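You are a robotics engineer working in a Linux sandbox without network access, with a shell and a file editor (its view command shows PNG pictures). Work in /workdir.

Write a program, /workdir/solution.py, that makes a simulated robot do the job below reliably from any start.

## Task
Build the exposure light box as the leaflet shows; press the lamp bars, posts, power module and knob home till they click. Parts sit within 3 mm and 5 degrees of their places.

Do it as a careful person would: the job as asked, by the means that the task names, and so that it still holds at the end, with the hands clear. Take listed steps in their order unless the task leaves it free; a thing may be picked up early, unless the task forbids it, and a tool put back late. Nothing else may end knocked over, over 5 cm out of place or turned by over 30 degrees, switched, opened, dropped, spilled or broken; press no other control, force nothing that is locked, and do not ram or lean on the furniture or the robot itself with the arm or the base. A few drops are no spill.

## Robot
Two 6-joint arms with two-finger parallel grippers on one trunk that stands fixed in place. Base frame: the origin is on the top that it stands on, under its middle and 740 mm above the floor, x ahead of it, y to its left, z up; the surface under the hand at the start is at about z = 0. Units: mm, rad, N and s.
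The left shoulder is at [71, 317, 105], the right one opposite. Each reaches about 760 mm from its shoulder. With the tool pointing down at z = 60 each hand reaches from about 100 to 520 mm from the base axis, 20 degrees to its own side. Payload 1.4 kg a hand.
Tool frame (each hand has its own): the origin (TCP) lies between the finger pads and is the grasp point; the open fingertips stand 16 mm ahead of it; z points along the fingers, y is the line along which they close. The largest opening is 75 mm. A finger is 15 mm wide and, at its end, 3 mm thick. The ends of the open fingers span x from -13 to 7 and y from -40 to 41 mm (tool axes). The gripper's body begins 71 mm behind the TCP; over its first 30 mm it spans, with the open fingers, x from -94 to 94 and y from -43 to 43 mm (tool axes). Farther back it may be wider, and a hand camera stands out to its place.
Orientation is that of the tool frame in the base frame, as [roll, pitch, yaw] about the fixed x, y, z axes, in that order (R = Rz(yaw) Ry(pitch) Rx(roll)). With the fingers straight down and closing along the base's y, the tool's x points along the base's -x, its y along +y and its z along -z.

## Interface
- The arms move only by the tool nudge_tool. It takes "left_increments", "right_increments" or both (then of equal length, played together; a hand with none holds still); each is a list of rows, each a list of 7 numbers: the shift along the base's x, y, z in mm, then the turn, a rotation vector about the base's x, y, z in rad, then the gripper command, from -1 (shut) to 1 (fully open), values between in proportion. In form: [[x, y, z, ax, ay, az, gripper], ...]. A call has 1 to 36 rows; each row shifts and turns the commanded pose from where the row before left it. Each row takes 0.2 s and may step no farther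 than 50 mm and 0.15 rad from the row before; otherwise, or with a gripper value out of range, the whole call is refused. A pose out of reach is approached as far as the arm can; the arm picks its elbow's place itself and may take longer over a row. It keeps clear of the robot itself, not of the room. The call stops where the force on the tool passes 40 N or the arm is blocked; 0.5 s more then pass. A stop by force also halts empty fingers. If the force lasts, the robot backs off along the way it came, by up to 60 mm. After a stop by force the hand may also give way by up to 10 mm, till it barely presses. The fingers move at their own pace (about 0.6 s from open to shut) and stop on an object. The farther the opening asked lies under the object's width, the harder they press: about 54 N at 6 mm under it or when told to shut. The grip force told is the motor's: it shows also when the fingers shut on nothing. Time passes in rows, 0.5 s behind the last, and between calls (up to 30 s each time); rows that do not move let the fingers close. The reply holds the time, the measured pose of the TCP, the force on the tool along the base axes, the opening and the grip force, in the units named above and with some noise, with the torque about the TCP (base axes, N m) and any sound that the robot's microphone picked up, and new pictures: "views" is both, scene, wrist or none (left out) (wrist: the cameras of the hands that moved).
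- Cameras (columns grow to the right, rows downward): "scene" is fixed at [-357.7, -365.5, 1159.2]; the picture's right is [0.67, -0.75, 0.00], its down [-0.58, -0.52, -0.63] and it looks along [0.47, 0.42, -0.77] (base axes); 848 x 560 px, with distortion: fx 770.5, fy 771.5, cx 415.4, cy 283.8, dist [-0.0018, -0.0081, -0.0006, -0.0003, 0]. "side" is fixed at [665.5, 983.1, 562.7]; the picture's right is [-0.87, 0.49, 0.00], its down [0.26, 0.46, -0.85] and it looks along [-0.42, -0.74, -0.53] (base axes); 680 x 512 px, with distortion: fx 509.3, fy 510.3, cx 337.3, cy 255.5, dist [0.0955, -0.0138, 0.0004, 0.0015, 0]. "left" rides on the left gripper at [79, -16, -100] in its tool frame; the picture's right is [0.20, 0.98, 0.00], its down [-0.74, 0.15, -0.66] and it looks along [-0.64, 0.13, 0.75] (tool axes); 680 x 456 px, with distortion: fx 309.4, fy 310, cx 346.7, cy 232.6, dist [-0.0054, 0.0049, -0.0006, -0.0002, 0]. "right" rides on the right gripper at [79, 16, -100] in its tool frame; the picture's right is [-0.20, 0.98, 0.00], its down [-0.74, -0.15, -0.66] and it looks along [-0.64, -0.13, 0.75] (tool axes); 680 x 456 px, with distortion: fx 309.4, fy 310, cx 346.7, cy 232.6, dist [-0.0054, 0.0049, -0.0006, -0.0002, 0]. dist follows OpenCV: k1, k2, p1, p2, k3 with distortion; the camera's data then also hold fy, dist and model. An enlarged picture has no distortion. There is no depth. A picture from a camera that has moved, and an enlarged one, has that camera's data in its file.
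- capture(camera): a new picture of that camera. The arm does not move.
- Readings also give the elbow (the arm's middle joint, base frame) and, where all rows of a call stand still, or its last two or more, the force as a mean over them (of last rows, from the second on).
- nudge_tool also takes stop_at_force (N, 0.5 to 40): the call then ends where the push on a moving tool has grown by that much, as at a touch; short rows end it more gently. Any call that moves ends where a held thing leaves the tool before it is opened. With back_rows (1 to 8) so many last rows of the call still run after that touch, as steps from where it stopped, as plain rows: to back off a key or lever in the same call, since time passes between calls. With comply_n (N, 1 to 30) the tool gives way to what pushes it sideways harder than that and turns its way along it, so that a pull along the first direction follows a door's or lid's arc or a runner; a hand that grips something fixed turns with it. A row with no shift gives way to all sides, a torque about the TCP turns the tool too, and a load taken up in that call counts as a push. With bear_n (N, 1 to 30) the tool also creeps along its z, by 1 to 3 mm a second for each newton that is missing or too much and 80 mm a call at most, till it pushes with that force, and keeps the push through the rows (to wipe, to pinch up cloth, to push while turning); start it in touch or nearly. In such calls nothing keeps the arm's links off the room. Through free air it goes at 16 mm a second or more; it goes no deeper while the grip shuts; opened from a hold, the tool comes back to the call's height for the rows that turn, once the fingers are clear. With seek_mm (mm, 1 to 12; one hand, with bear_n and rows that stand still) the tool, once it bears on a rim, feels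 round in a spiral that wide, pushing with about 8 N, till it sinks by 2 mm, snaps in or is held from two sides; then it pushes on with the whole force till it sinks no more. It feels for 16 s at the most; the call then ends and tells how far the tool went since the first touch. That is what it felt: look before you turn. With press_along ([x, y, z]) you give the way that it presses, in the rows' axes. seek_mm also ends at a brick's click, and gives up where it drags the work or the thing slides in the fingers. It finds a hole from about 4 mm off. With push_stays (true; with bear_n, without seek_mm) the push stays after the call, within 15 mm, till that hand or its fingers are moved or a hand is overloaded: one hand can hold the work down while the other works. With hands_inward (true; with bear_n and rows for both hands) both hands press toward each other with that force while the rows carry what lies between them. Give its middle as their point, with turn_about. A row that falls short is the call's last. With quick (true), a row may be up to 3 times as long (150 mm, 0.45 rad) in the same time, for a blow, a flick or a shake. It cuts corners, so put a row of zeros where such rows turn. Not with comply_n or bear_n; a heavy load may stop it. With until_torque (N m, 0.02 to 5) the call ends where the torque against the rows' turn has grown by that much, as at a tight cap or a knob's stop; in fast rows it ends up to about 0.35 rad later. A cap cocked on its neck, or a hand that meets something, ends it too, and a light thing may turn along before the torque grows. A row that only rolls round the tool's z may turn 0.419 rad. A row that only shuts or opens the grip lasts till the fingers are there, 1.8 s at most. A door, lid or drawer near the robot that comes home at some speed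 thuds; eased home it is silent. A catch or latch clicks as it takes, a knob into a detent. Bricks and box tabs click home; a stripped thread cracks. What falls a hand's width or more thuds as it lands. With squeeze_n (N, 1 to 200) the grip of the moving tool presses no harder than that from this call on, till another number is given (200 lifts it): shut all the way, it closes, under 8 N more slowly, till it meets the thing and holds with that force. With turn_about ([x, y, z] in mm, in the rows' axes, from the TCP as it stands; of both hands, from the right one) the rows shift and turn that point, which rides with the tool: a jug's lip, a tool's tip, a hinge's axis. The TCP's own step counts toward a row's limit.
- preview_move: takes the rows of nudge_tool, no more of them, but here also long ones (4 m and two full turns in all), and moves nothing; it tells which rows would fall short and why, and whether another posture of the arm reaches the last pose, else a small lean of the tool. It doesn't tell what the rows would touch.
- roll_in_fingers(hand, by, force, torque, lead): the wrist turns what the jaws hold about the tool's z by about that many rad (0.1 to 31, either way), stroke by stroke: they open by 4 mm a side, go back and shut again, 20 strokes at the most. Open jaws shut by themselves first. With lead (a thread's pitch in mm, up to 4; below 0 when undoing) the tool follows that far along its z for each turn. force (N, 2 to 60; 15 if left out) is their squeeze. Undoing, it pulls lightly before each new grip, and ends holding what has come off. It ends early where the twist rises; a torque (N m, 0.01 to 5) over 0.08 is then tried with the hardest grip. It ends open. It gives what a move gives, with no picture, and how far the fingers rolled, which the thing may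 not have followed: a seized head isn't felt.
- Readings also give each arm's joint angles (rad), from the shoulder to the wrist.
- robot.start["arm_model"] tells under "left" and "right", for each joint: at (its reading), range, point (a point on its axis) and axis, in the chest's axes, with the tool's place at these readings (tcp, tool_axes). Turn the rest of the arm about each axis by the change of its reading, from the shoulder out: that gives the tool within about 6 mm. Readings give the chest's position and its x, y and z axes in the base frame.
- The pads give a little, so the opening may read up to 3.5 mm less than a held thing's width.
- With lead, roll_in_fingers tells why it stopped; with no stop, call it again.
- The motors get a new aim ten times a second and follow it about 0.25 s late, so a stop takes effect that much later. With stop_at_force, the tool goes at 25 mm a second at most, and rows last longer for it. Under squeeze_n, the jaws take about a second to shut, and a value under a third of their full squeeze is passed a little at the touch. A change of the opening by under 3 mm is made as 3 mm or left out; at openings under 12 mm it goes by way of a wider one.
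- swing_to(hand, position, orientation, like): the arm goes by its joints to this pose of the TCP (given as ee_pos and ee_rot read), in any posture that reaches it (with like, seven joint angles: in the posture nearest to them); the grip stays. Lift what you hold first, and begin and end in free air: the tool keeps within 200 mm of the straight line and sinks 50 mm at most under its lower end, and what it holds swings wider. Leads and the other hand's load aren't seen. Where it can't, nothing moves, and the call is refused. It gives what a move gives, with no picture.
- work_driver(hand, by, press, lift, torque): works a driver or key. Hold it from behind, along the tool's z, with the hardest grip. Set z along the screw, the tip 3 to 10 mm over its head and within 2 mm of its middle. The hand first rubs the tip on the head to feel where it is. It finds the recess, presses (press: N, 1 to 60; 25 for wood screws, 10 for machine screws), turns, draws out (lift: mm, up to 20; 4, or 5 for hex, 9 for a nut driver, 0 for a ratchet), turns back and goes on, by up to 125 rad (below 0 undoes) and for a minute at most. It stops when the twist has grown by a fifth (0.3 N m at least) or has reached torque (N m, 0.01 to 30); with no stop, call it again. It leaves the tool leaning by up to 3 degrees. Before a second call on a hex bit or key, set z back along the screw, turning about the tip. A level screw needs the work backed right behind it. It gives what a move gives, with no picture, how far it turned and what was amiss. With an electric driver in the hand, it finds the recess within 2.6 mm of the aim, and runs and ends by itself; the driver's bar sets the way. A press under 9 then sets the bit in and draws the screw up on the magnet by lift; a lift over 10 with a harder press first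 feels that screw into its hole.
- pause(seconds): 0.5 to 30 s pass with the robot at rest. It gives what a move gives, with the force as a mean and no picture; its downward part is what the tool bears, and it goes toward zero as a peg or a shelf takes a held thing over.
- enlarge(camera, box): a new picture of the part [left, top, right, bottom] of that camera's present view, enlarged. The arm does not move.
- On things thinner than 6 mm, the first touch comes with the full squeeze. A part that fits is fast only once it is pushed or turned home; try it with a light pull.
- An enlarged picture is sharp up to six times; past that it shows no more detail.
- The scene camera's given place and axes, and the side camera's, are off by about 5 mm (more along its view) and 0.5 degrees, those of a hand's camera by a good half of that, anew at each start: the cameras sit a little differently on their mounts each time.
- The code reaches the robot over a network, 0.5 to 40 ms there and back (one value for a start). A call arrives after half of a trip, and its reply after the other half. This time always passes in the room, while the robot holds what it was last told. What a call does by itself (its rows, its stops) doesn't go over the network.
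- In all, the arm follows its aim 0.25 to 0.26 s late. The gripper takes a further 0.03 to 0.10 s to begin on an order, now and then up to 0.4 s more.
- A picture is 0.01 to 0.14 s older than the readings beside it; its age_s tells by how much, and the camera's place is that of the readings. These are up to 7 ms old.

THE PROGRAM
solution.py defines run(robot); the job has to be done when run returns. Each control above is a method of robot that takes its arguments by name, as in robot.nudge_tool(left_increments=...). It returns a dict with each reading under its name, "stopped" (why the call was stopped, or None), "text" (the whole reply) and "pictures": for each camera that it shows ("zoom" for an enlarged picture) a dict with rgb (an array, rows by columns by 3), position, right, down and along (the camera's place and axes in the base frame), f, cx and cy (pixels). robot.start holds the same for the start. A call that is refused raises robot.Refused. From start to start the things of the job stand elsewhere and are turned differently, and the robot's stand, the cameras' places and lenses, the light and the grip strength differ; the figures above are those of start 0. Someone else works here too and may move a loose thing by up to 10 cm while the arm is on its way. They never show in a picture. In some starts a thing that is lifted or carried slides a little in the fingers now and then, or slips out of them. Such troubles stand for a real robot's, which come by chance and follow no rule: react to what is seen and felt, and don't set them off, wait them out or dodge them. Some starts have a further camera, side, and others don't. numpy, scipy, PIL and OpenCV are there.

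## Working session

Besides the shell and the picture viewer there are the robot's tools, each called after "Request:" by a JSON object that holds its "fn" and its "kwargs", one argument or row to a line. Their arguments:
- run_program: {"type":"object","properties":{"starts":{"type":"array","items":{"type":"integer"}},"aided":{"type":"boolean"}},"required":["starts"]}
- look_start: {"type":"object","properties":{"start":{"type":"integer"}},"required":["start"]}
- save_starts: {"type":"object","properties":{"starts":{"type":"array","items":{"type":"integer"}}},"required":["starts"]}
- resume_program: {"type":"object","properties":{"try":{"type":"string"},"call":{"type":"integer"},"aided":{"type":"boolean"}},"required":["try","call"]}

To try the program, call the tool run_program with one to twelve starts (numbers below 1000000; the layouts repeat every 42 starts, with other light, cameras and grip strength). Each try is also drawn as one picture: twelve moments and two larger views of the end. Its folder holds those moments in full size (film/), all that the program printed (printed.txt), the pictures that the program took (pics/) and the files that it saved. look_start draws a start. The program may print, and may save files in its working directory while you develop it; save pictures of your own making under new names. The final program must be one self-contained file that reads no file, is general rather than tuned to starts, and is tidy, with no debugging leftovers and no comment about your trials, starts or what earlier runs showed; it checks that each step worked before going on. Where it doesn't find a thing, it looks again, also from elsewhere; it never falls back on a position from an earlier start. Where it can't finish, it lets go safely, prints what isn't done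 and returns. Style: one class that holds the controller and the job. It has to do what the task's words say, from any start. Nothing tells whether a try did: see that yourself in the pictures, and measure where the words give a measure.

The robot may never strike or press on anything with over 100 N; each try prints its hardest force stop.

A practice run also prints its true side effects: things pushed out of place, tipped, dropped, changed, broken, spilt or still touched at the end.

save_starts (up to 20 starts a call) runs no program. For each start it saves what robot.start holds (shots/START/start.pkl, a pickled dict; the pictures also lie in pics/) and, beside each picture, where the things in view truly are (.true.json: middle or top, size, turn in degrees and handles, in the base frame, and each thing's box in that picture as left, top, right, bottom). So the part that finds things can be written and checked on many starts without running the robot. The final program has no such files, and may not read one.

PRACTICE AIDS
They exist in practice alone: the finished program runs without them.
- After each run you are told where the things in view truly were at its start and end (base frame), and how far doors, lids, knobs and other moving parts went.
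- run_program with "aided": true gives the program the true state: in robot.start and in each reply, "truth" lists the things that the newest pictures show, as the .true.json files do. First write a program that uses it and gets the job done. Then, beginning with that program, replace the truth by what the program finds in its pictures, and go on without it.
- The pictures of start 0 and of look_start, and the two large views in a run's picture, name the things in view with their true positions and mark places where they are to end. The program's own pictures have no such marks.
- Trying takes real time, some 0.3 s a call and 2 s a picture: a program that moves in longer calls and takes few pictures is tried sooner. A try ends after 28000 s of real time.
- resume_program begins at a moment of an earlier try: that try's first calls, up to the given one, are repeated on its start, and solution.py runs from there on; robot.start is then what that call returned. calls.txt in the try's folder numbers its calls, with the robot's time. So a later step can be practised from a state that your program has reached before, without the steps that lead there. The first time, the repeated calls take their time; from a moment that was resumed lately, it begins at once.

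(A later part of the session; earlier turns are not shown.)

```bash
cd /workdir && ls && wc -l src/*
```

```text
# Notes (keep up to date)
Leaflet order: 4 lamp bars; knob+power module; 4 posts; 2 long (black) walls; 2 short (orange) walls; glass top; lid.
shots/0..29 = saved starts (layouts 30..41 not yet seen).  mont.py: python3 mont.py out.png cols width files...
D.pkl
D_019_start3.pkl
D_019_start5.pkl
S.pkl
__pycache__
cal.pkl
calls.py
colours.pkl
e1.py
e10.py
e11.py
e12.py
e13.py
e14.py
e2.py
e3.py
e4.py
e5.py
e6.py
e7.py
e8.py
e9.py
e_.py
ed.py
final.py
lib.py
m1.png
m2.png
mk.sh
mock.py
mont.py
o1.txt
o2.txt
obs0.pkl
pics
pv.py
rec.py
resume.txt
runs
shots
solution.py
src
src_bak10
src_bak11
src_bak12
src_bak7
src_bak9
src_patch.py
start0
t1.py
t10.py
t11.py
t12.py
t13.py
t14.py
t15.py
t16.py
t17.py
t18.py
t19.py
t2.py
t20.py
t21.py
t22.py
t23.py
t24.py
t25.py
t26.py
t27.py
t28.py
t29.py
t3.py
t30.py
t31.py
t32.py
t33.py
t34.py
t35.py
t36.py
t37.py
t38.py
t39.py
t4.py
t40.py
t41.py
t42.py
t43.py
t44.py
t45.py
t46.py
t47.py
t48.py
t49.py
t5.py
t50.py
t51.py
t52.py
t53.py
t54.py
t55.py
t56.py
t57.py
t58.py
t59.py
t6.py
t60.py
t61.py
t62.py
t63.py
t64.py
t65.py
t66.py
t67.py
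t68.py
t69.py
t7.py
t70.py
t71.py
t8.py
t9.py
tend.py
tq.sh
tr.sh
    10 src/_head.py
   218 src/a_geom.py
   115 src/b_shapes.py
   328 src/c_kit.py
   254 src/d_vision.py
   205 src/e_search.py
   219 src/m_class.py
   331 src/n_look.py
   114 src/o_find.py
   188 src/p_plan.py
   290 src/q_handle.py
   125 src/r_fit.py
    88 src/s_job.py
  2485 total
```

```bash
cd /workdir && cat src/o_find.py && cat t71.py
```

```text
    # ------------------------------------------------------------ finding the parts

    def vacant(self, form, T, overlap=0.0):
        """Whether a shape at pose T is on the table, with no more than a share of it in anything that is known."""
        P = carry(T, skin(form.boxes, 12, -2))
        inside = body_distance(P[:, None], 0, self.bodies()) < np.where(P[:, 2] > ground(P) + 1, -0.5, -6)
        return box_distance(T[:3, 3] * (1, 1, 0), np.array(TABLE)) < 1 and inside.mean() <= overlap

    def search(self, sort, plan, shots):
        """Gives poses to the parts of a sort that have none, as far as the shots show them."""
        missing = [part for part in self.parts if part.kind is sort and part.pose is None]
        guesses = [laid(sort, T) for rest in sort.rests * bool(missing)
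                   for score, T in sweep(plan, sort.form, rest, len(sort.seats) + 2, np.pi) if score > 0.45]
        fits = [examine(sort.form, T, shots, self.bodies(), ROUGHLY) for T in guesses if self.vacant(sort.form, T)]
        for fit in sorted(fits, key=credit, reverse=True):
            if missing and convincing(fit) and self.vacant(sort.form, fit.pose):
                missing.pop().pose = fit.pose
                trace('found', sort.name, fit.share, fit.colour, fit.amount, fit.pose[:3, 3], fit.pose[2, :3])

    def search_rack(self, rack, plan, shots):
        """Finds a filled rack, and so its parts. Tells whether it did."""
        form, boxes, members = rack
        guesses = (shifted(T, EZ * ground(T[:3, 3])) for _, T in sweep(plan, form, np.eye(4), 60))
        for T in itertools.islice((T for T in guesses if self.vacant(form, T)), 10):
            fit = examine(form, T, shots, self.bodies(), (6, 6, 1.5, 0.005, 0.005, 0.04))
            trace('rack', fit.share, fit.colour, fit.pose[:3, 3])
            if convincing(fit) and fit.colour > 0.62:
                self.fixtures.append((fit.pose, boxes))
                for sort, at in members:
                    next(p for p in self.parts if p.kind is sort and p.pose is None).pose = fit.pose @ pose(at)
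                return True
        return False

    def survey(self):
        """Learns the robot's errors and finds the parts. Till then the hands keep above them all."""
        self.headroom = 70
        shots, racks = self.calibrate(), kit_racks(self.kinds)
        for _ in range(3):
            shots = self.scan(shots + self.overview(), self.table_points(), 10)
            plan = plan_view(shots, (0, -130), (720, 380), 4)
            racked = [sort.name for rack in racks for sort, _ in rack[2]]
            for sort in self.kinds[::-1]:
                if sort.name not in racked:
                    self.search(sort, plan, shots)
            racks, shots = [rack for rack in racks if not self.search_rack(rack, plan, shots)], []
            if all(part.pose is not None for part in self.parts):
                break
        self.headroom = 0

    def make_out(self, sort, shots, middle, half):
        """Fits of a part that may lie any way in an area of the table, the best first."""
        bodies, colour, plan = self.bodies(), sort.form.paints[0][0], plan_view(shots, middle, half, 4)
        alike = [(p.pose, np.array([box])) for p in self.parts if p.pose is not None
                 for name, box in p.kind.form.paints if name == colour] + [(self.stand, MAST)]
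        level = sorted((found for rest in sort.rests for found in sweep(plan, sort.form, rest, 6, np.pi)),
                       key=lambda found: -found[0])
        level = [T for T in (laid(sort, T) for _, T in level) if self.vacant(sort.form, T)][:3]
        anyhow = rummage(sort, shots, bodies, alike, middle, half, self.random)
        guesses = [*level, *distinct(sort, anyhow, 3, 4), *distinct(sort, anyhow, 4, 35)[1:]]
        fits = [refine(sort, T, shots, bodies) for T in guesses]
        trace('make out', sort.name, len(shots), [(round(f.share, 2), round(f.evidence), carry(f.pose, sort.middle).round().tolist()) for f in fits])
        return sorted((fit for fit in fits if self.vacant(sort.form, fit.pose, 0.2)), key=credit, reverse=True)

    def way_up(self, part, T):
        """Of the poses in which a fallen part fills the space that it does at T, the one that close looks bear out.

        A wall is told by the bevel at its foot, other parts by looking at each side that may be their top.
        """
        sort, options, bodies = part.kind, alikes(part.kind, T), self.bodies()
        facing = lambda boxes, side: self.view(part, carry(T, skin(boxes, 70, 12)), lambda line: np.exp(-8 * line @ side))
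        if sort.stands:
            shots = [facing(sort.hull, unit(option[:3, 2] + EZ)) for option in options if abs(option[2, 2]) < 0.8]
            trace('way up', [round(refine(sort, option, shots, bodies).evidence) for option in options], [unit(s.pose[:3, 3] - T[:3, 3]) @ T[:3, :3] for s in shots])
            return max((refine(sort, option, shots, bodies) for option in options), key=credit).pose
        shot = facing([np.r_[sort.middle, 25, 0, 27]], T[:3, 1] * np.sign(T[2, 1]))
        seen = examine(sort.form, T, [shot], bodies, CLOSELY).seen.get(shot.name, inv(shot.pose) @ T)
        trace('way up', [bevel_shade(shot, seen @ inv(T) @ option) for option in options], unit(shot.pose[:3, 3] - carry(T, sort.middle)) @ T[:3, :3], fineness(shot, T[:3, 3]))
        return max(options, key=lambda option: np.log(bevel_shade(shot, seen @ inv(T) @ option) + 0.3) + 3 * option[2, 2])

    def study(self, part, T):
        """Looks from all sides at what seems to be a part at pose T, and gives the part its pose if it is."""
        sort, middle = part.kind, carry(T, part.kind.middle)
        shots = self.surround(part, carry(T, skin(sort.hull[:4], 70, 22)))
        fits = self.make_out(sort, shots, middle[:2], [40 + 0.5 * np.ptp(sort.skin)] * 2)
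        for lead in distinct(sort, np.array([fit.pose for fit in fits[:3]] + [T]), 3, 4):
            fits += [refine(sort, guess, shots, self.bodies()) for guess in alikes(sort, lead)]
        fit = max(fits, key=lambda fit: (self.vacant(sort.form, fit.pose, 0.2), credit(fit)))
        if convincing(fit) and fit.pose[2, 2] < 0.8 and len(sort.rests) > 1:
            fit = refine(sort, self.way_up(part, fit.pose), shots, self.bodies())
        trace('study', [round(f.evidence) for f in fits], fit.share, fit.colour, fit.views, fit.pose[2, :3], 'true', off(self, sort, fit.pose))
        if convincing(fit) and self.vacant(sort.form, fit.pose, 0.2):
            part.pose, part.studied = fit.pose, True

    def find(self, part):
        """Looks for a part, first round where it last was, and then all over the table."""
        sort, areas = part.kind, [((0, -130), (720, 380))] * 2
        part.last, part.pose, part.seen_by = part.last if part.pose is None else part.pose, None, None
        if part.last is not None:
            areas[:0] = [(carry(part.last, sort.middle)[:2], [r + 0.5 * np.ptp(sort.skin)] * 2) for r in (105, 220)]
        self.headroom = 65
        for arm in self.arms.values():
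            self.back_off(arm)
        for middle, half in areas:
            points = self.table_points()
            points = points[(np.abs(points[:, :2] - middle) < half).all(1)]
            shots = self.surround(part, points) if half[0] < 700 else self.scan(self.overview(), points, 9)
            leads = [fit.pose for fit in self.make_out(sort, shots, middle, half)]
            for T in distinct(sort, np.reshape(leads, (-1, 4, 4)), 2, 35):
                self.study(part, T)
                if part.pose is not None:
                    self.headroom = 0
                    return
        raise RuntimeError(f'a {sort.name} was not found')
from lib import *
import lib,sys,time
kk=kit_kinds(); lib.kit_kinds=lambda:kk
for s in map(int,sys.argv[1:]):
    st,_=shots(s); b=builder(st); K=true_kit(all_things(s%42)); b.robot=Record(capture=lambda camera:dict(pictures=st['pictures'])); o=[]
    for name in b.fixed:
        t=time.time(); sh=b.picture(name); f=b.locate_plate(sh,(450,0),(480,800),2*np.pi); g=b.fit_plate(sh,K)
        o+=[name,f.share,'ok' if np.linalg.norm((f.pose-K)[:2,3])<25 and f.pose[:2,0]@K[:2,0]>.99 else 'WRONG',g.share,round(len(showing(sh,b.plate,K))/len(b.plate.points),2),round(time.time()-t),'|']
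    for a in b.arms.values():
        try: b.route(a,parked(a.name))
        except RuntimeError: o+=['NOROUTE']
    trace(s,*o)
```

```bash
cd /workdir && cat src/n_look.py
```

```text
    # ------------------------------------------------------------ looking

    def eye(self, name, q=None):
        """The pose of a camera."""
        if name not in SIDE:
            return self.stand @ self.cameras[name].mount
        return self.tool(self.arms[name], q) @ nudged(self.cameras[name].mount, self.arms[name].error[12:18])

    def mask(self, shot, name, depth=np.inf):
        """Notes in a shot what the robot hides, as far as it is nearer than depth."""
        shot.hidden[:], shot.bodies = 0, []
        for arm in self.arms.values():
            P, r, T = self.balls(arm)
            boxes = finger_boxes(arm.opening)
            shot.bodies.append((T, boxes))
            for finger in np.split(boxes, 2):
                corners = carry(inv(shot.pose) @ T, skin(finger, 999, 1.5))
                if corners[:, 2].min() > 5:
                    cv2.fillConvexPoly(shot.hidden, cv2.convexHull(project(shot, corners).astype(np.int32)), 1)
            P = carry(inv(shot.pose), P)
            solid_part = np.r_[HAND[:, 4] == 0, np.ones(len(r) - len(HAND), bool)]
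            for i in np.flatnonzero(solid_part & (P[:, 2] > 1.5 * r + 10) & (P[:, 2] < depth + r)
                                    & (np.abs(P[:, :2]).max(1) < 2 * P[:, 2])):
                size = int(shot.focal[0] * (r[i] + (3 if i < len(HAND) else 12)) / P[i, 2])
                cv2.circle(shot.hidden, project(shot, P[i]).astype(int).tolist(), size, 2, -1)

    def picture(self, name, around=None):
        """A new shot, enlarged to the given points if they take up little of the view."""
        camera, eye, depth, box = self.cameras[name], self.eye(name), np.inf, None
        if around is not None:
            P = carry(inv(eye), around)
            uv, depth = np.clip(project(camera, P), 0, camera.size), P[:, 2].mean()
            half = camera.size / 2 * max((np.ptp(uv, axis=0) / camera.size).max(), 1 / 5)
            middle = np.clip((uv.min(0) + uv.max(0)) / 2, half, camera.size - half)
            if half[0] < 0.4 * camera.size[0]:
                box = np.r_[middle - half, middle + half].round().astype(int).tolist()
        reply = self.robot.enlarge(camera=name, box=box) if box else self.robot.capture(camera=name)
        self.heard += str(reply.get('heard', ''))
        shot = shot_of(reply['pictures']['zoom' if box else name])
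        shot.name, shot.pose, shot.white = name, eye, camera.white
        shot.doubt = HAND_DOUBT if name in SIDE else FIXED_DOUBT
        self.mask(shot, name, depth)
        return shot

    def pictures(self, names, points, margin):
        """Shots of the points and their surroundings, from the named cameras and the fixed ones that see them."""
        around = np.vstack([points + margin * step for step in (EX, -EX, EY, -EY)])
        shots = []
        for name in [*self.fixed, *names]:
            camera = self.cameras[name]
            camera.pose = self.eye(name)
            P = carry(inv(camera.pose), points)
            self.mask(camera, name, P[:, 2].mean())
            if in_view(camera, P).mean() > 0.1:
                shots.append(self.register(self.picture(name, around), points.mean(0)))
        return shots

    def fit_box(self, shot, spot, spread):
        """Fits the box so far in a shot, shifted and turned about a spot. Gives the evidence, the fit and its covariance."""
        hiding = lambda own: [(p.pose, p.kind.hull + (0, 0, 0, 1, 1, 1)) for p in self.parts
                              if p.pose is not None and p is not own]
        known = [(p.kind.form, p.pose, hiding(p) + [(np.eye(4), np.array([PLATE]))]) for p in self.parts
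                 if p.seat is not None and p.kind.clicks] + [(self.plate, np.eye(4), hiding(None))]
        views = [(shot, form, functools.partial(turned, T, pivot=spot), bodies) for form, T, bodies in known
                 if len(showing(shot, form, T, bodies)) > 5]
        fits = []
        for scale in (1, 2, 3.5):
            x, covariance = fit_edges(views, spread * scale, (1.5, 0.7, 0), hunt(views, spread * scale))
            amount, share, _ = np.reshape([support(s, form, place(x), b) for s, form, place, b in views], (-1, 3)).T
            fits.append((amount @ (share - 0.55) - 4 * (scale - 1), x, covariance))
            if amount @ (share - 0.75) >= 0:
                break
        return max(fits, key=lambda fit: fit[0])

    def register(self, shot, spot):
        """Corrects a shot's pose by what it shows of the box so far, and notes the doubt that is left about a spot."""
        shot.spot, (shot.evidence, x, covariance) = spot, self.fit_box(shot, spot, np.diag(shot.doubt))
        shot.note = shot.name, x[:3].round(1).tolist(), round(shot.evidence)  # DEV
        if shot.evidence > 8:
            shot.pose = inv(turned(np.eye(4), x, spot)) @ shot.pose
            shot.doubt = np.linalg.cholesky(covariance + np.diag(np.repeat((0.15, 0.001), 3) ** 2))
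        return shot

    def follow_box(self):
        """Looks whether the box has slid on the table, and if so moves the kit's axes along with it."""
        most, back = 40, np.eye(4)
        for name in self.fixed:
            shot = self.picture(name, skin([PLATE], 999, 70))
            for spread in np.outer((7, 3, 2), (1, 1, 0.001, 1e-5, 1e-5, 0.006)):
                evidence, x, _ = self.fit_box(shot, np.zeros(3), spread)
                shot.pose = inv(flat(*x[:2], 0, x[5])) @ shot.pose
            trace('box', name, evidence, told(motion(np.eye(4), self.eye(name) @ inv(shot.pose))))
            if evidence > most:
                most, back = evidence, shot.pose @ inv(self.eye(name))
        if np.abs(carry(back, self.plate.points) - self.plate.points).max() > 4:
            self.stand = back @ self.stand
            self.fixtures[4:] = [(back @ T, boxes) for T, boxes in self.fixtures[4:]]
            for arm in self.arms.values():
                arm.stand = back @ arm.stand
                for sighting in arm.sightings:
                    sighting.eye = back @ sighting.eye
            for part in self.parts:
                if part.pose is not None and part.seat is None:
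                    part.pose = back @ part.pose

    def fit_plate(self, shot, T):
        """Fits the plate from a guess. Gives the fit's support, the pose as seen, and that pose's covariance."""
        for reaches in ((14, 9, 5, 3), (2, 0, 0)):
            view = (shot, self.plate, functools.partial(nudged, T), [])
            x, covariance = fit_edges([view], (25, 25, 25, 0.06, 0.06, 0.08), reaches)
            T = nudged(T, x)
        whole = min(1, len(showing(shot, self.plate, T)) / len(self.plate.points) / 0.6)
        return Record(share=support(shot, self.plate, T)[1] * whole, pose=T, covariance=covariance)

    def locate_plate(self, shot, middle=(0, -25), half=(280, 280), span=0.4):
        """The best fit of the plate anywhere in a part of the table, and turned anywhere within a span."""
        plan = plan_view([shot], middle, half, 5, relief=False)
        best = self.fit_plate(shot, np.eye(4))
        for height in (0, None, 20, -20, None):
            if best.share > 0.92:
                break
            if height is None:
                guesses = [best.pose @ flat(0, y, 0, yaw) for y in range(-72, 73, 36) for yaw in np.arange(0, span, np.pi)]
            else:
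                guesses = [T for _, T in sweep(plan, self.plate, pose(EZ * height), 100, span)]
                guesses[3:] = [T for k, T in enumerate(guesses)
                               if k > 2 and np.linalg.norm((guesses[:k] - T)[:, :2, 3], axis=1).min() > 80][:5]
            best = max([best] + [self.fit_plate(shot, T) for T in guesses], key=lambda fit: fit.share)
        return best

    def balance(self, shot, T):
        """Takes the plate's top as the camera's white."""
        P = carry(inv(shot.pose) @ T, skin([solid(x, -25, PLATE_TOP, PLATE_TOP, 10, 220) for x in (-88, 88)], 10))
        P = P[in_view(shot, P, cover=1)]
        if len(P):
            shot.white[:] = np.percentile(sample(shot.image, project(shot, P)[None])[0], 65, axis=0)

    def unblock(self, name, points):
        """Moves the arms out of a fixed camera's view of points."""
        eye = self.eye(name)[:3, 3]
        for arm in self.arms.values():
            q = parked(arm.name) + self.random.uniform((-1.2, -0.3, -0.5, -0.6, 0, 0), (1, 1, 0.5, 0, 0, 0), (400, 6))
            q[0] = self.joints(arm)
            P, r, _ = self.balls(arm, q)
            hidden = np.linalg.norm(np.cross(P[:, :, None] - eye, unit(points - eye)), axis=3) < r[:, None] + 15
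            cost = hidden.any(1).mean(1) + 0.03 * np.linalg.norm(q - q[0], axis=1) + (self.room_for(arm, q) < 60)
            self.post(arm, q[cost.argmin()])

    def find_plate(self):
        """Finds the base plate roughly, from any camera, and sets the kit's axes by it."""
        def shots():
            yield from map(self.picture, self.fixed)
            for y in (0, 280, -280, 140, -140):
                points = skin([solid(430, y, 0, 0, 340, 340)], 70)[::2]
                for name in self.fixed:
                    self.unblock(name, points)
                    yield self.picture(name)
                yield from self.scan([], points, 1)

        best = Record(share=0.65, pose=None)
        for shot in shots():
            fit = self.locate_plate(shot, (450, 0), (480, 800), 2 * np.pi)
            trace('plate', shot.name, fit.share, fit.pose[:3, 3], np.degrees(heading(fit.pose)))
            if fit.share > best.share and inv(fit.pose)[1, 3] < 0:
                best = fit
            if best.share > 0.8:
                break
        if best.pose is None:
            raise RuntimeError('the base plate was not found')
        self.stand = inv(flat(*best.pose[:2, 3], 0, heading(best.pose)))
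        for arm in self.arms.values():
            arm.stand = self.stand
        self.fixtures = [(np.eye(4), np.array([box])) for box in (TABLE, MAT, BACK_WALL, PLATE)] + [LEAFLET]

    def vantage(self, arm, points, worth, room, near=None, of=None, alone=True):
        """The clear posture from which the hand's camera sees the points best, and how good it is.

        worth gives that from the postures, from which points each sees, and from the lines of sight to them.
        If they are points of a part, what stands in front of them counts too.
        """
        camera, now = self.cameras[arm.name], self.joints(arm)
        camera.pose = self.eye(arm.name)
        self.mask(camera, arm.name, 150)
        toward = carry(inv(arm.stand), points) - ARM_FOOT[arm.name]
        q = self.random.uniform((-0.7, -0.8, -0.9, 0.2, -0.9, -1.8), (0.7, 1.2, 1.0, 1.42, 0.9, 1.8), (6000, 6))
        q[:, 0] = np.clip(q[:, 0] + self.random.choice(np.arctan2(toward[:, 1], toward[:, 0]), len(q)), -2.2, 2.2)
        if near is not None:
            scatter = self.random.normal(size=q.shape) * self.random.uniform(0.03, 0.4, (len(q), 1)) * (0.4, 1, 1, 1, 1, 1)
            q = np.clip(near + scatter, JOINT_LOW + 0.1, JOINT_HIGH - 0.1)
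        q[0] = now
        C = self.eye(arm.name, q).astype(np.float32)
        score = np.zeros(len(q))
        for some in np.split(np.arange(len(q)), 12):
            sight = points.astype(np.float32) - C[some, None, :3, 3]
            score[some] = worth(q[some], in_view(camera, sight @ C[some, :3, :3], 15, 1), sight)
        score *= (self.tool(arm, q)[:, 2, 3] > room + 25) & (wrist_radius(q) > 90)
        score *= np.exp(-0.08 * np.abs(q - now).max(1))
        best = np.argsort(-score)[:250]
        best = best[self.clearance(arm, q[best], arm.opening, self.bodies(), alone=alone) > room][:80]
        if not len(best):
            return now, 0.0
        if of is not None:
            P, r, _ = self.balls(self.other(arm))
            hiding = self.bodies(of)[3:] + [(np.eye(4), np.c_[P, np.outer(r, [0.9] * 3)])] * (not alone)
            score[best] *= [1.01 - blocked(eye, points, hiding).mean() for eye in C[best, :3, 3]]
        return q[best[score[best].argmax()]], score[best].max()

    def sight_plate(self, arm):
        """Looks at the plate from a posture unlike the earlier ones, and refits the arms' errors. Gives the shot."""
        before = [s.read for s in arm.sightings]
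        spots = skin([solid(0, -25, PLATE_TOP, PLATE_TOP, 270, 270)], 70)[::2]

        def worth(q, seen, sight):
            far = np.linalg.norm(sight.mean(1), axis=1)
            novel = np.min([np.linalg.norm((q - b) * (1, 1, 1, 1.5, 1.5, 0.7), axis=1) for b in before] or [1], 0)
            return seen.mean(1) ** 3 * -sight[:, 0, 2] / far / np.maximum(far, 300) * np.minimum(novel, 2.0) ** 1.5

        self.post(arm, self.vantage(arm, spots, worth, 45)[0])
        shot = self.picture(arm.name, spots * (1.25, 1.25, 1) if len(before) > 1 else None)
        fit = self.locate_plate(shot)
        share, T, covariance = fit.share, fit.pose, fit.covariance
        trace('sight', arm.name, share, gap(np.eye(4), T) * [1, 1, 1, 57, 57, 57], arm.read)
        if share < 0.78:
            return None
        self.balance(shot, T)
        shot.pose = inv(T) @ shot.pose
        self.refit(arm, shot.pose, covariance * 0.3, np.zeros(3))
        return shot

    def refit(self, arm, eye, covariance, spot):
        """Notes where the hand's camera is, with its covariance about a spot, and fits the arm's errors anew."""
        lever = np.stack([gap(eye, turned(eye, d, spot)) / 1e-4 for d in np.eye(6) * 1e-4], 1)
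        doubt = lever @ covariance @ lever.T + np.diag(np.repeat((0.4, 0.002), 3) ** 2)
        arm.sightings.append(Record(read=arm.read, eye=eye, weight=inv(np.linalg.cholesky(doubt))))
        own, foot = arm.sightings, pose(ARM_FOOT[arm.name])
        stand = lambda error: nudged(self.stand @ foot, error[18:]) @ inv(foot)

        def misses(u):
            error = u * ARM_SPREAD
            tools = stand(error) @ tool_pose(arm.name, true_joints(np.array([s.read for s in own]), error))
            off = gap(np.array([s.eye for s in own]), tools @ nudged(self.cameras[arm.name].mount, error[12:18]))
            return np.concatenate([u] + [s.weight @ d for s, d in zip(own, off)])

        fit = least_squares(misses, arm.error / ARM_SPREAD, loss='soft_l1', f_scale=2.5, max_nfev=25)
        arm.error = fit.x * ARM_SPREAD
        arm.stand = stand(arm.error)

    def calibrate(self):
        """Learns where the hands and all cameras truly are against the plate. Gives the shots taken."""
        shots = []
        self.park_both()
        for arm in sorted(self.arms.values(), key=lambda a: np.linalg.norm(carry(self.stand, ARM_FOOT[a.name]))):
            good = (shot for shot in (self.sight_plate(arm) for _ in range(14)) if shot)
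            own = list(itertools.islice(good, 8))
            if len(own) < 4:
                raise RuntimeError(f'the {arm.name} camera does not make out the plate')
            shots += own
            trace(arm.name, np.degrees(arm.error[:6]), np.degrees(arm.error[6:12]), arm.error[12:15], np.degrees(arm.error[15:18]), arm.error[18:21], np.degrees(arm.error[21:]))
            self.park(arm)
        self.fixed = list(filter(self.place_camera, self.fixed))
        return shots

    def place_camera(self, name):
        """Learns where a fixed camera truly is against the plate. Tells whether it did."""
        for _ in range(2):
            self.unblock(name, self.plate.points[::20])
            shot = self.picture(name, skin([PLATE], 999, 50))
            fit = self.locate_plate(shot, span=0.05)
            trace(name, fit.share, gap(np.eye(4), fit.pose) * [1, 1, 1, 57, 57, 57])
            if fit.share > 0.78:
                self.balance(shot, fit.pose)
                self.cameras[name].mount = inv(fit.pose @ self.stand) @ shot.pose
                return True
        return False

    def scan(self, shots, points, most):
        """Adds shots from the hands until the points on the table have all been seen well."""
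        def quality(seen, sight):
            far = np.linalg.norm(sight, axis=-1)
            return seen * (sight[..., 2] / far) ** 2 * np.minimum(400 / far, 1.2)

        def lacking():
            got = sum(quality(in_view(s, carry(inv(s.pose), points), cover=1), points - s.pose[:3, 3]) for s in shots)
            return np.exp(-2.0 * got) * np.ones(len(points))

        for _ in range(most):
            need = lacking()
            worth = lambda q, seen, sight: (1 - np.exp(-2.0 * quality(seen, sight))) @ need / len(points)
            (q, gain), arm = max(((self.vantage(arm, points, worth, 45), arm) for arm in self.arms.values()
                                  if arm.part is None), key=lambda option: option[0][1])
            trace('scan', arm.name, gain, need.mean(), need.max())
            if gain < 0.02:
                break
            self.park(self.other(arm))
            self.post(arm, q)
            shots.append(self.picture(arm.name))
        return shots

    def view(self, part, points, appeal):
        """A shot of points round a part, by the hand that sees them well along the most appealing line of sight."""
        def worth(q, seen, sight):
            far = np.linalg.norm(sight.mean(1), axis=1)
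            return seen.mean(1) ** 3 * appeal(unit(sight.mean(1))) / np.maximum(far, 220)

        (q, _), arm = max(((self.vantage(arm, points, worth, 40, of=part), arm) for arm in self.arms.values()),
                          key=lambda option: option[0][1])
        self.park(self.other(arm))
        self.post(arm, q)
        return self.register(self.picture(arm.name, points), points.mean(0))

    def surround(self, part, points):
        """Shots of points round a part from the fixed cameras, and from the hands from three sides."""
        self.park_both()
        shots, lines = self.pictures([], points, 0), [-EZ]
        apart = lambda line: np.linalg.norm(line[:, None] - lines, axis=2).min(1) + 0.1
        for _ in range(3):
            shots.append(self.view(part, points, lambda line: apart(line) * np.clip(-line[:, 2], 0, 0.7) ** 2))
            lines.append(unit(points.mean(0) - shots[-1].pose[:3, 3]))
        return shots

    def overview(self):
        """Enlarged shots of the whole table from the fixed cameras."""
        tiles = [skin([solid(x, -170, 0, 0, 460, 600)], 999) for x in (-400, 0, 400)]
        return [self.picture(name, tile) for name in self.fixed for tile in tiles]

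    def table_points(self):
        """Points over the part of the table that the arms can reach."""
        P = skin([solid(0, -170, 0, 0, 1400, 600)], 60)[::2]
        far = np.min([np.linalg.norm(P - carry(self.stand, foot), axis=1) for foot in ARM_FOOT.values()], 0)
        return (P + np.outer(ground(P), EZ))[(far < 740) & (far > 90)]
```

```bash
cd /workdir && cat src/m_class.py src/s_job.py e9.py final.py
```

```text
# ---------------------------------------------------------------- the controller and the job


class LightBoxBuilder:
    """Drives the two arms and builds the box. Poses are in kit axes, and joints are true ones unless called read."""

    def __init__(self, robot):
        self.robot = robot
        self.random = np.random.default_rng(1)
        self.plate, self.kinds = plate_shape(), kit_kinds()
        self.stand, self.fixtures = np.eye(4), [(np.eye(4), UNEXPLORED)]
        self.parts = [Record(kind=sort, pose=None, last=None, seat=None, seen_by=None, studied=False)
                      for sort in self.kinds for _ in sort.seats]
        self.heard, self.headroom, self.in_work = '', 0, None
        self.arms = {hand: Record(name=hand, error=np.zeros(24), stand=np.eye(4), sightings=[], bias=np.zeros(6),
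                                  way=np.zeros(6), lead=np.zeros(6), astray=False, grip=-0.7, part=None,
                                  mishaps=0, setbacks=[])
                     for hand in SIDE}
        self.absorb(robot.start)
        self.cameras = {name: shot_of(picture) for name, picture in robot.start['pictures'].items()}
        for name, camera in self.cameras.items():
            camera.mount = inv(self.arms[name].read_pose) @ camera.pose if name in SIDE else camera.pose
        self.fixed = [name for name in self.cameras if name not in SIDE]
        for arm in self.arms.values():
            arm.aim = arm.goal = arm.read

    # ------------------------------------------------------------ readings

    def absorb(self, reply):
        """Takes in a reply. The tool's pose is read more finely than the joints, so it refines them."""
        for hand, arm in self.arms.items():
            arm.read_pose = pose(reply[hand + '_ee_pos'], Rotation.from_euler('xyz', reply[hand + '_ee_rot']).as_matrix())
            q = joints_of(hand, reply[hand + '_joint angles'])
            J = jacobian(q) * np.repeat((15000, 2000), 3)[:, None]
            miss = motion(tool_pose(hand, q), arm.read_pose) * np.repeat((15, 2000), 3)
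            arm.read = q + np.linalg.solve(J.T @ J + np.eye(6) * 700 ** 2, J.T @ miss)
            arm.force, arm.opening = np.array(reply[hand + '_ft_force']), reply[hand + '_opening']
            if arm.part:
                arm.part.pose = self.tool(arm) @ arm.hold
        self.heard += str(reply.get('heard', ''))

    def joints(self, arm):
        return true_joints(arm.read, arm.error)

    def tool(self, arm, q=None):
        return arm.stand @ tool_pose(arm.name, self.joints(arm) if q is None else q)

    def solve(self, arm, T):
        """Joints for tool poses, and their room to the limits, both as they truly stand and as they are read."""
        q, room = solve_arm(arm.name, inv(arm.stand) @ T)
        read_room = solve_arm(arm.name, inv(arm.stand @ pose(EX * made_up(arm.error))) @ T, arm.error[:6])[1]
        return q, np.minimum(room, read_room)

    def other(self, arm):
        return next(a for a in self.arms.values() if a is not arm)

    # ------------------------------------------------------------ moving

    def send(self, arm, aims, **how):
        """Plays joint commands as rows of tool increments. After a stop, the command is known only roughly."""
        rows, first = [], arm.aim
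        for aim in np.clip(aims, JOINT_LOW, JOINT_HIGH):
            d = motion(tool_pose(arm.name, arm.aim), tool_pose(arm.name, aim))
            n = int(max(np.linalg.norm(d[:3]) / 49, np.linalg.norm(d[3:]) / 0.148)) + 1
            rows += [np.r_[d / n, arm.grip].tolist()] * n
            arm.aim = aim
        for i in range(0, len(rows), 36):
            reply = self.robot.nudge_tool(**{arm.name + '_increments': rows[i:i + 36]}, **how)
            self.absorb(reply)
            stopped = reply['stopped'] or next((v for k, v in reply.items() if 'out of reach' in k), None)
            if stopped:
                arm.aim, arm.astray = (first + arm.aim) / 2, True
                if reply['stopped'] or not arm.lead.any():
                    arm.aim, arm.goal, (arm.bias, arm.way, arm.lead) = arm.read, arm.read, np.zeros((3, 6))
                raise RuntimeError(f'the {arm.name} arm was stopped: {stopped}')

    def follow(self, arm, path, rest=1, force=None, trust=1.0):
        """Goes along joints given row by row, leading each joint by its friction.

        With a force, the soft joints are led further, so that the fingertips come to push down with it.
        Without one the tool is in free air, and a share (trust) of what it falls short by is made up for from then on.
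        """
        path, aims = np.asarray(path), []
        leads = np.linspace(arm.lead, (force or 0) * press_lead(path[-1]), len(path) + 1)[1:]
        goals = read_joints(path, arm.error).clip(JOINT_LOW, JOINT_HIGH)
        if np.abs(self.tool(arm, true_joints(goals, arm.error)) - self.tool(arm, path)).max() > 20:
            raise RuntimeError(f'a path leaves the reach of the {arm.name} arm')
        for goal, lead in zip(goals, leads):
            arm.way, arm.goal, arm.lead = np.clip(arm.way + (goal - arm.goal) / 0.003, -1, 1), goal, lead
            aims.append(goal + arm.bias + arm.way * FRICTION_LAG + lead)
        self.send(arm, aims + aims[-1:] * rest)
        if force is None:
            self.trim(arm, trust)

    def trim(self, arm, trust):
        """Learns from how far an arm in free air fell short. One that has met something gives way instead."""
        miss = arm.goal - arm.read
        if np.linalg.norm(arm.force) > 18 and np.abs(miss).max() > 0.05:
            arm.goal = arm.read
            self.send(arm, np.linspace(arm.aim, arm.aim - miss, 4))
            raise RuntimeError(f'the {arm.name} hand has met something')
        if arm.astray:
            arm.aim, arm.goal, arm.astray = arm.aim - miss, arm.read, False
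        else:
            arm.bias = arm.bias + trust * np.clip(miss, -0.06, 0.06)

    def straight(self, arm, T, pace=20, **how):
        """Moves the tool in a straight line."""
        begin = true_joints(arm.goal, arm.error)
        start = self.tool(arm, begin)
        d = gap(start, self.eased(arm, T))
        n = int(np.linalg.norm(d[:3]) / 8 + np.linalg.norm(d[3:]) / 0.05) + 1
        q, room = self.solve(arm, np.array([nudged(start, d * k / n) for k in range(1, n + 1)]))
        if room.min() < -0.06:
            raise RuntimeError(f'a pose is out of reach of the {arm.name} arm')
        self.follow(arm, paced(arm.name, [begin, *q], pace), **how)

    def settle(self, arm, T, trusts=(1, 0.5), out=EZ):
        """Brings the tool to a pose in free air.

        The joints stick, have play and stop with some scatter, so they always take the same run-up,
        and their misses are averaged over several of them.
        """
        T = self.eased(arm, T)
        goal, above = self.solve(arm, np.array([T, shifted(T, out * 8)]))[0]
        back = (above - goal) / max(1, np.abs(above - goal).max() / 0.08) + RUN_UP * np.sign(above - goal - 0.001)
        for trust in trusts:
            self.follow(arm, goal + np.outer((1, 1, 0.5, 0), back), trust=trust)

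    def bear(self, arm, force, rows=3):
        """Makes the fingertips push straight down where they are."""
        self.follow(arm, [self.joints(arm)] * rows, force=force)

    def fingers(self, arm, opening, rows=3, **how):
        arm.grip = float(np.clip(2 * opening / FULL_OPEN - 1, -1, 1))
        self.send(arm, [arm.aim] * rows, **how)

    # ------------------------------------------------------------ keeping clear

    def bodies(self, *without):
        """All that stands about, as (pose, boxes)."""
        lying = [(p.pose, p.kind.hull) for p in self.parts if p.pose is not None and not any(p is w for w in without)]
        return [*self.fixtures, (self.stand, MAST), *lying]

    def balls(self, arm, q=None, opening=None):
        middles, radii, T = robot_balls(arm.name, self.joints(arm) if q is None else q,
                                        arm.opening if opening is None else opening)
        return carry(arm.stand, middles), radii, arm.stand @ T

    def clearance(self, arm, q, opening, bodies, load=None, alone=False):
        """For each row of joints, the least distance of the arm and its load (points in tool axes) from anything."""
        P, r, T = self.balls(arm, q, opening)
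        foot = slice(len(HAND), len(HAND) + 6)
        room = ball_distance(P[:, HAND_CORE], r[HAND_CORE], P[:, foot], r[foot]) - 5
        Q, s, _ = self.balls(self.other(arm), parked(self.other(arm).name) if alone else None)
        near = np.r_[HAND_CORE, len(HAND):len(s)]
        moving = np.r_[:len(HAND), len(HAND) + 2:len(r)]
        P, r = P[:, moving], r[moving]
        if load is not None:
            P = np.concatenate([P, load @ np.swapaxes(T[:, :3, :3], 1, 2) + T[:, None, :3, 3]], 1)
            r = np.r_[r, np.ones(len(load))]
        return np.min([room, ball_distance(P, r, Q[near], s[near]) - 5, body_distance(P, r, bodies),
                       (P[..., 2] - r).min(1) - self.headroom], 0)

    def room_for(self, arm, q, alone=False):
        """The clearance of an arm with its fingers and its load as they are now."""
        load = None if arm.part is None else carry(arm.hold, arm.part.kind.skin)
        return self.clearance(arm, q, arm.opening, self.bodies(arm.part), load, alone)

    def route(self, arm, goal):
        """A clear path by the joints to the goal, as its corners."""
        start = self.joints(arm)
        check = lambda q: np.minimum(self.room_for(arm, q), wrist_radius(q) - 60)
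        ends = check(np.array([start, goal])) - 2
        paths = [[start, goal]]
        for scale in np.geomspace(0.1, 0.9, 240):
            detour = self.random.normal(size=(2, 6)) * (0.4, 0.5, 0.5, 0.5, 0.4, 0.4) - (0, 1, 0.2, 0, 0, 0)
            via = start + np.outer(np.sort(self.random.beta(0.5, 0.5, 2)), goal - start) + scale * detour
            paths.append([start, *np.clip(via, JOINT_LOW + 0.15, JOINT_HIGH - 0.1), goal])
        paths.sort(key=lambda corners: np.linalg.norm(np.diff(corners, axis=0), axis=1).sum())
        for margin, corners in itertools.product((25, 12, 4), paths if ends[1] > -2 else ()):
            q = np.vstack([np.linspace(a, b, int(np.abs(b - a).max() / 0.04) + 2) for a, b in zip(corners, corners[1:])])
            gone = np.abs(q[:, None] - np.array([start, goal])).max(2)
            need = np.minimum((np.minimum(ends, margin) + (4 * margin - 7 * ends.clip(None, 0)) * gone).min(1), margin)
            if (check(q[2::5]) > need[2::5]).all() and (check(q) > need).all():
                return corners
        raise RuntimeError(f'no clear way for the {arm.name} arm')

    def travel(self, arm, goal, rest=1):
        """Takes the arm to the given joints round all things, after moving the other arm off if need be."""
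        for last in (False, True):
            try:
                return self.follow(arm, paced(arm.name, self.route(arm, goal), 44 if arm.part is None else 34), rest)
            except RuntimeError as trouble:
                trace('travel:', trouble)
                if last or not any(word in str(trouble) for word in ('no clear way', 'would meet')):
                    raise
                self.park(self.other(arm))

    def post(self, arm, q):
        """Takes a hand's camera to a vantage, or as far toward it as it can go."""
        try:
            self.travel(arm, q, rest=2)
        except RuntimeError as trouble:
            print(f'Looking from elsewhere: {trouble}')
            self.send(arm, [arm.aim] * 2)

    def park(self, arm):
        goal = parked(arm.name)
        if np.abs(goal - self.joints(arm)).max() > 0.1:
            self.follow(arm, paced(arm.name, self.route(arm, goal), 44))

    def park_both(self):
        """Parks the empty hands, the higher one first, with the fingers nearly shut so that they hide little."""
        for arm in sorted(self.arms.values(), key=lambda arm: -self.tool(arm)[2, 3]):
            arm.grip = -0.7
            self.post(arm, parked(arm.name))

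    # ------------------------------------------------------------ the job

    def advance(self, sort, seat):
        """Does the next thing that brings a part to the seat."""
        holder = next((arm for arm in self.arms.values() if arm.part), None)
        lost = next((part for part in self.parts if part.pose is None and part.kind is sort), None)
        if lost and not holder:
            return self.find(lost)
        move = self.plan(sort, seat, holder)
        if holder and (move is None or holder.mishaps > (2 if sort.stands else 4)):
            return self.lay_aside(holder)
        if move is None:
            loose = [part for part in self.parts if part.kind is sort and part.seat is None]
            part = min(loose, key=lambda part: (part is not self.in_work, part.studied))
            (self.shove if part.studied else self.find)(part)
            raise RuntimeError(f'no arm could take a {sort.name} as it lay')
        if not (move.take or move.put):
            return self.hand_over(holder, move.meeting)
        T = (move.take or move.put).pose @ move.grasp
        try:
            if holder:
                (self.put_down if move.put.place else self.insert)(holder, move.put)
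            elif move.take.part.seen_by is move.arm:
                self.take(move)
            else:
                self.relocate(move.arm, move.take.part, T)
        except RuntimeError:
            move.arm.setbacks.append(T)
            raise

    def recover(self):
        """Brings the hands into free air after a mishap, and notes what they have lost."""
        self.headroom = 0
        for arm in self.arms.values():
            self.send(arm, [arm.aim] * 3, squeeze_n=200)
            arm.mishaps += 1
            if arm.part and arm.opening < max(arm.width - 8, 0.4 * arm.width):
                part, arm.part = arm.part, None
                part.last, part.pose = part.pose, None
            self.back_off(arm)
        if any(part.seat is not None for part in self.parts):
            self.follow_box()

    def filled(self, sort, seat):
        return any(p.kind is sort and p.seat is not None and np.allclose(p.seat[:, 3], seat[:, 3]) for p in self.parts)

    def fill(self, sort, seat):
        for _ in range(20):
            if self.filled(sort, seat):
                return
            checkpoint(self)
            self.advance(sort, seat)
        raise RuntimeError(f'a {sort.name} gets no nearer to its place')

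    def persist(self, tries, step, *details):
        """Does a step, over again after each mishap. Tells whether it got done."""
        for mishaps in range(tries):
            try:
                if mishaps:
                    self.recover()
                step(*details)
                return True
            except Exception as trouble:
                print(f'Mishap: {trouble}')
                trace('MISHAP', repr(trouble) if isinstance(trouble, RuntimeError) else __import__('traceback').format_exc())
        return False

    def withdraw(self):
        """Sets down what the hands still hold, and takes them clear of the work."""
        self.recover()
        for arm in self.arms.values():
            if arm.part:
                self.lay_aside(arm)
        for arm in sorted(self.arms.values(), key=lambda arm: -self.tool(arm)[2, 3]):
            self.travel(arm, parked(arm.name))

    def build(self):
        """Does the whole job in the leaflet's order, and tells what is left undone."""
        steps = [(sort, seat) for sort in self.kinds for seat in sort.seats]
        ready = self.persist(2, self.find_plate) and self.persist(3, self.survey)
        while ready and steps and self.persist(12, self.fill, *steps[0]):
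            steps.pop(0)
            for arm in self.arms.values():
                arm.setbacks.clear()
        if not self.persist(3, self.withdraw):
            print('The hands could not be taken clear.')
        print('Not fitted: ' + ', '.join(sort.name for sort, _ in steps) if steps else 'The light box is built.')


def run(robot):
    if robot.start['t']>5:
        r,n=open('/workdir/resume.txt').read().split(); b=restore(robot,r,int(n)); b.absorb(robot.start)
        LightBoxBuilder.find_plate=LightBoxBuilder.survey=lambda b:None
    else:
        b=LightBoxBuilder(robot); s=LightBoxBuilder.survey; LightBoxBuilder.survey=lambda b:(s(b),tie_truth(b))
    b.build()
# writes the clean solution.py
import glob,re,ast
s=''.join(open(f).read() for f in ['/workdir/src/_head.py']+sorted(glob.glob('/workdir/src/[a-y]*.py')))
s=''.join(l for l in s.splitlines(True) if not re.match(r'\s*(trace|checkpoint)\(',l) and not l.rstrip().endswith('# DEV'))
s+='\n\ndef run(robot):\n    LightBoxBuilder(robot).build()\n'
ast.parse(s); open('/workdir/solution.py','w').write(s); print(len(s.splitlines()),'lines; long:',[i+1 for i,l in enumerate(s.splitlines()) if len(l)>120])
```

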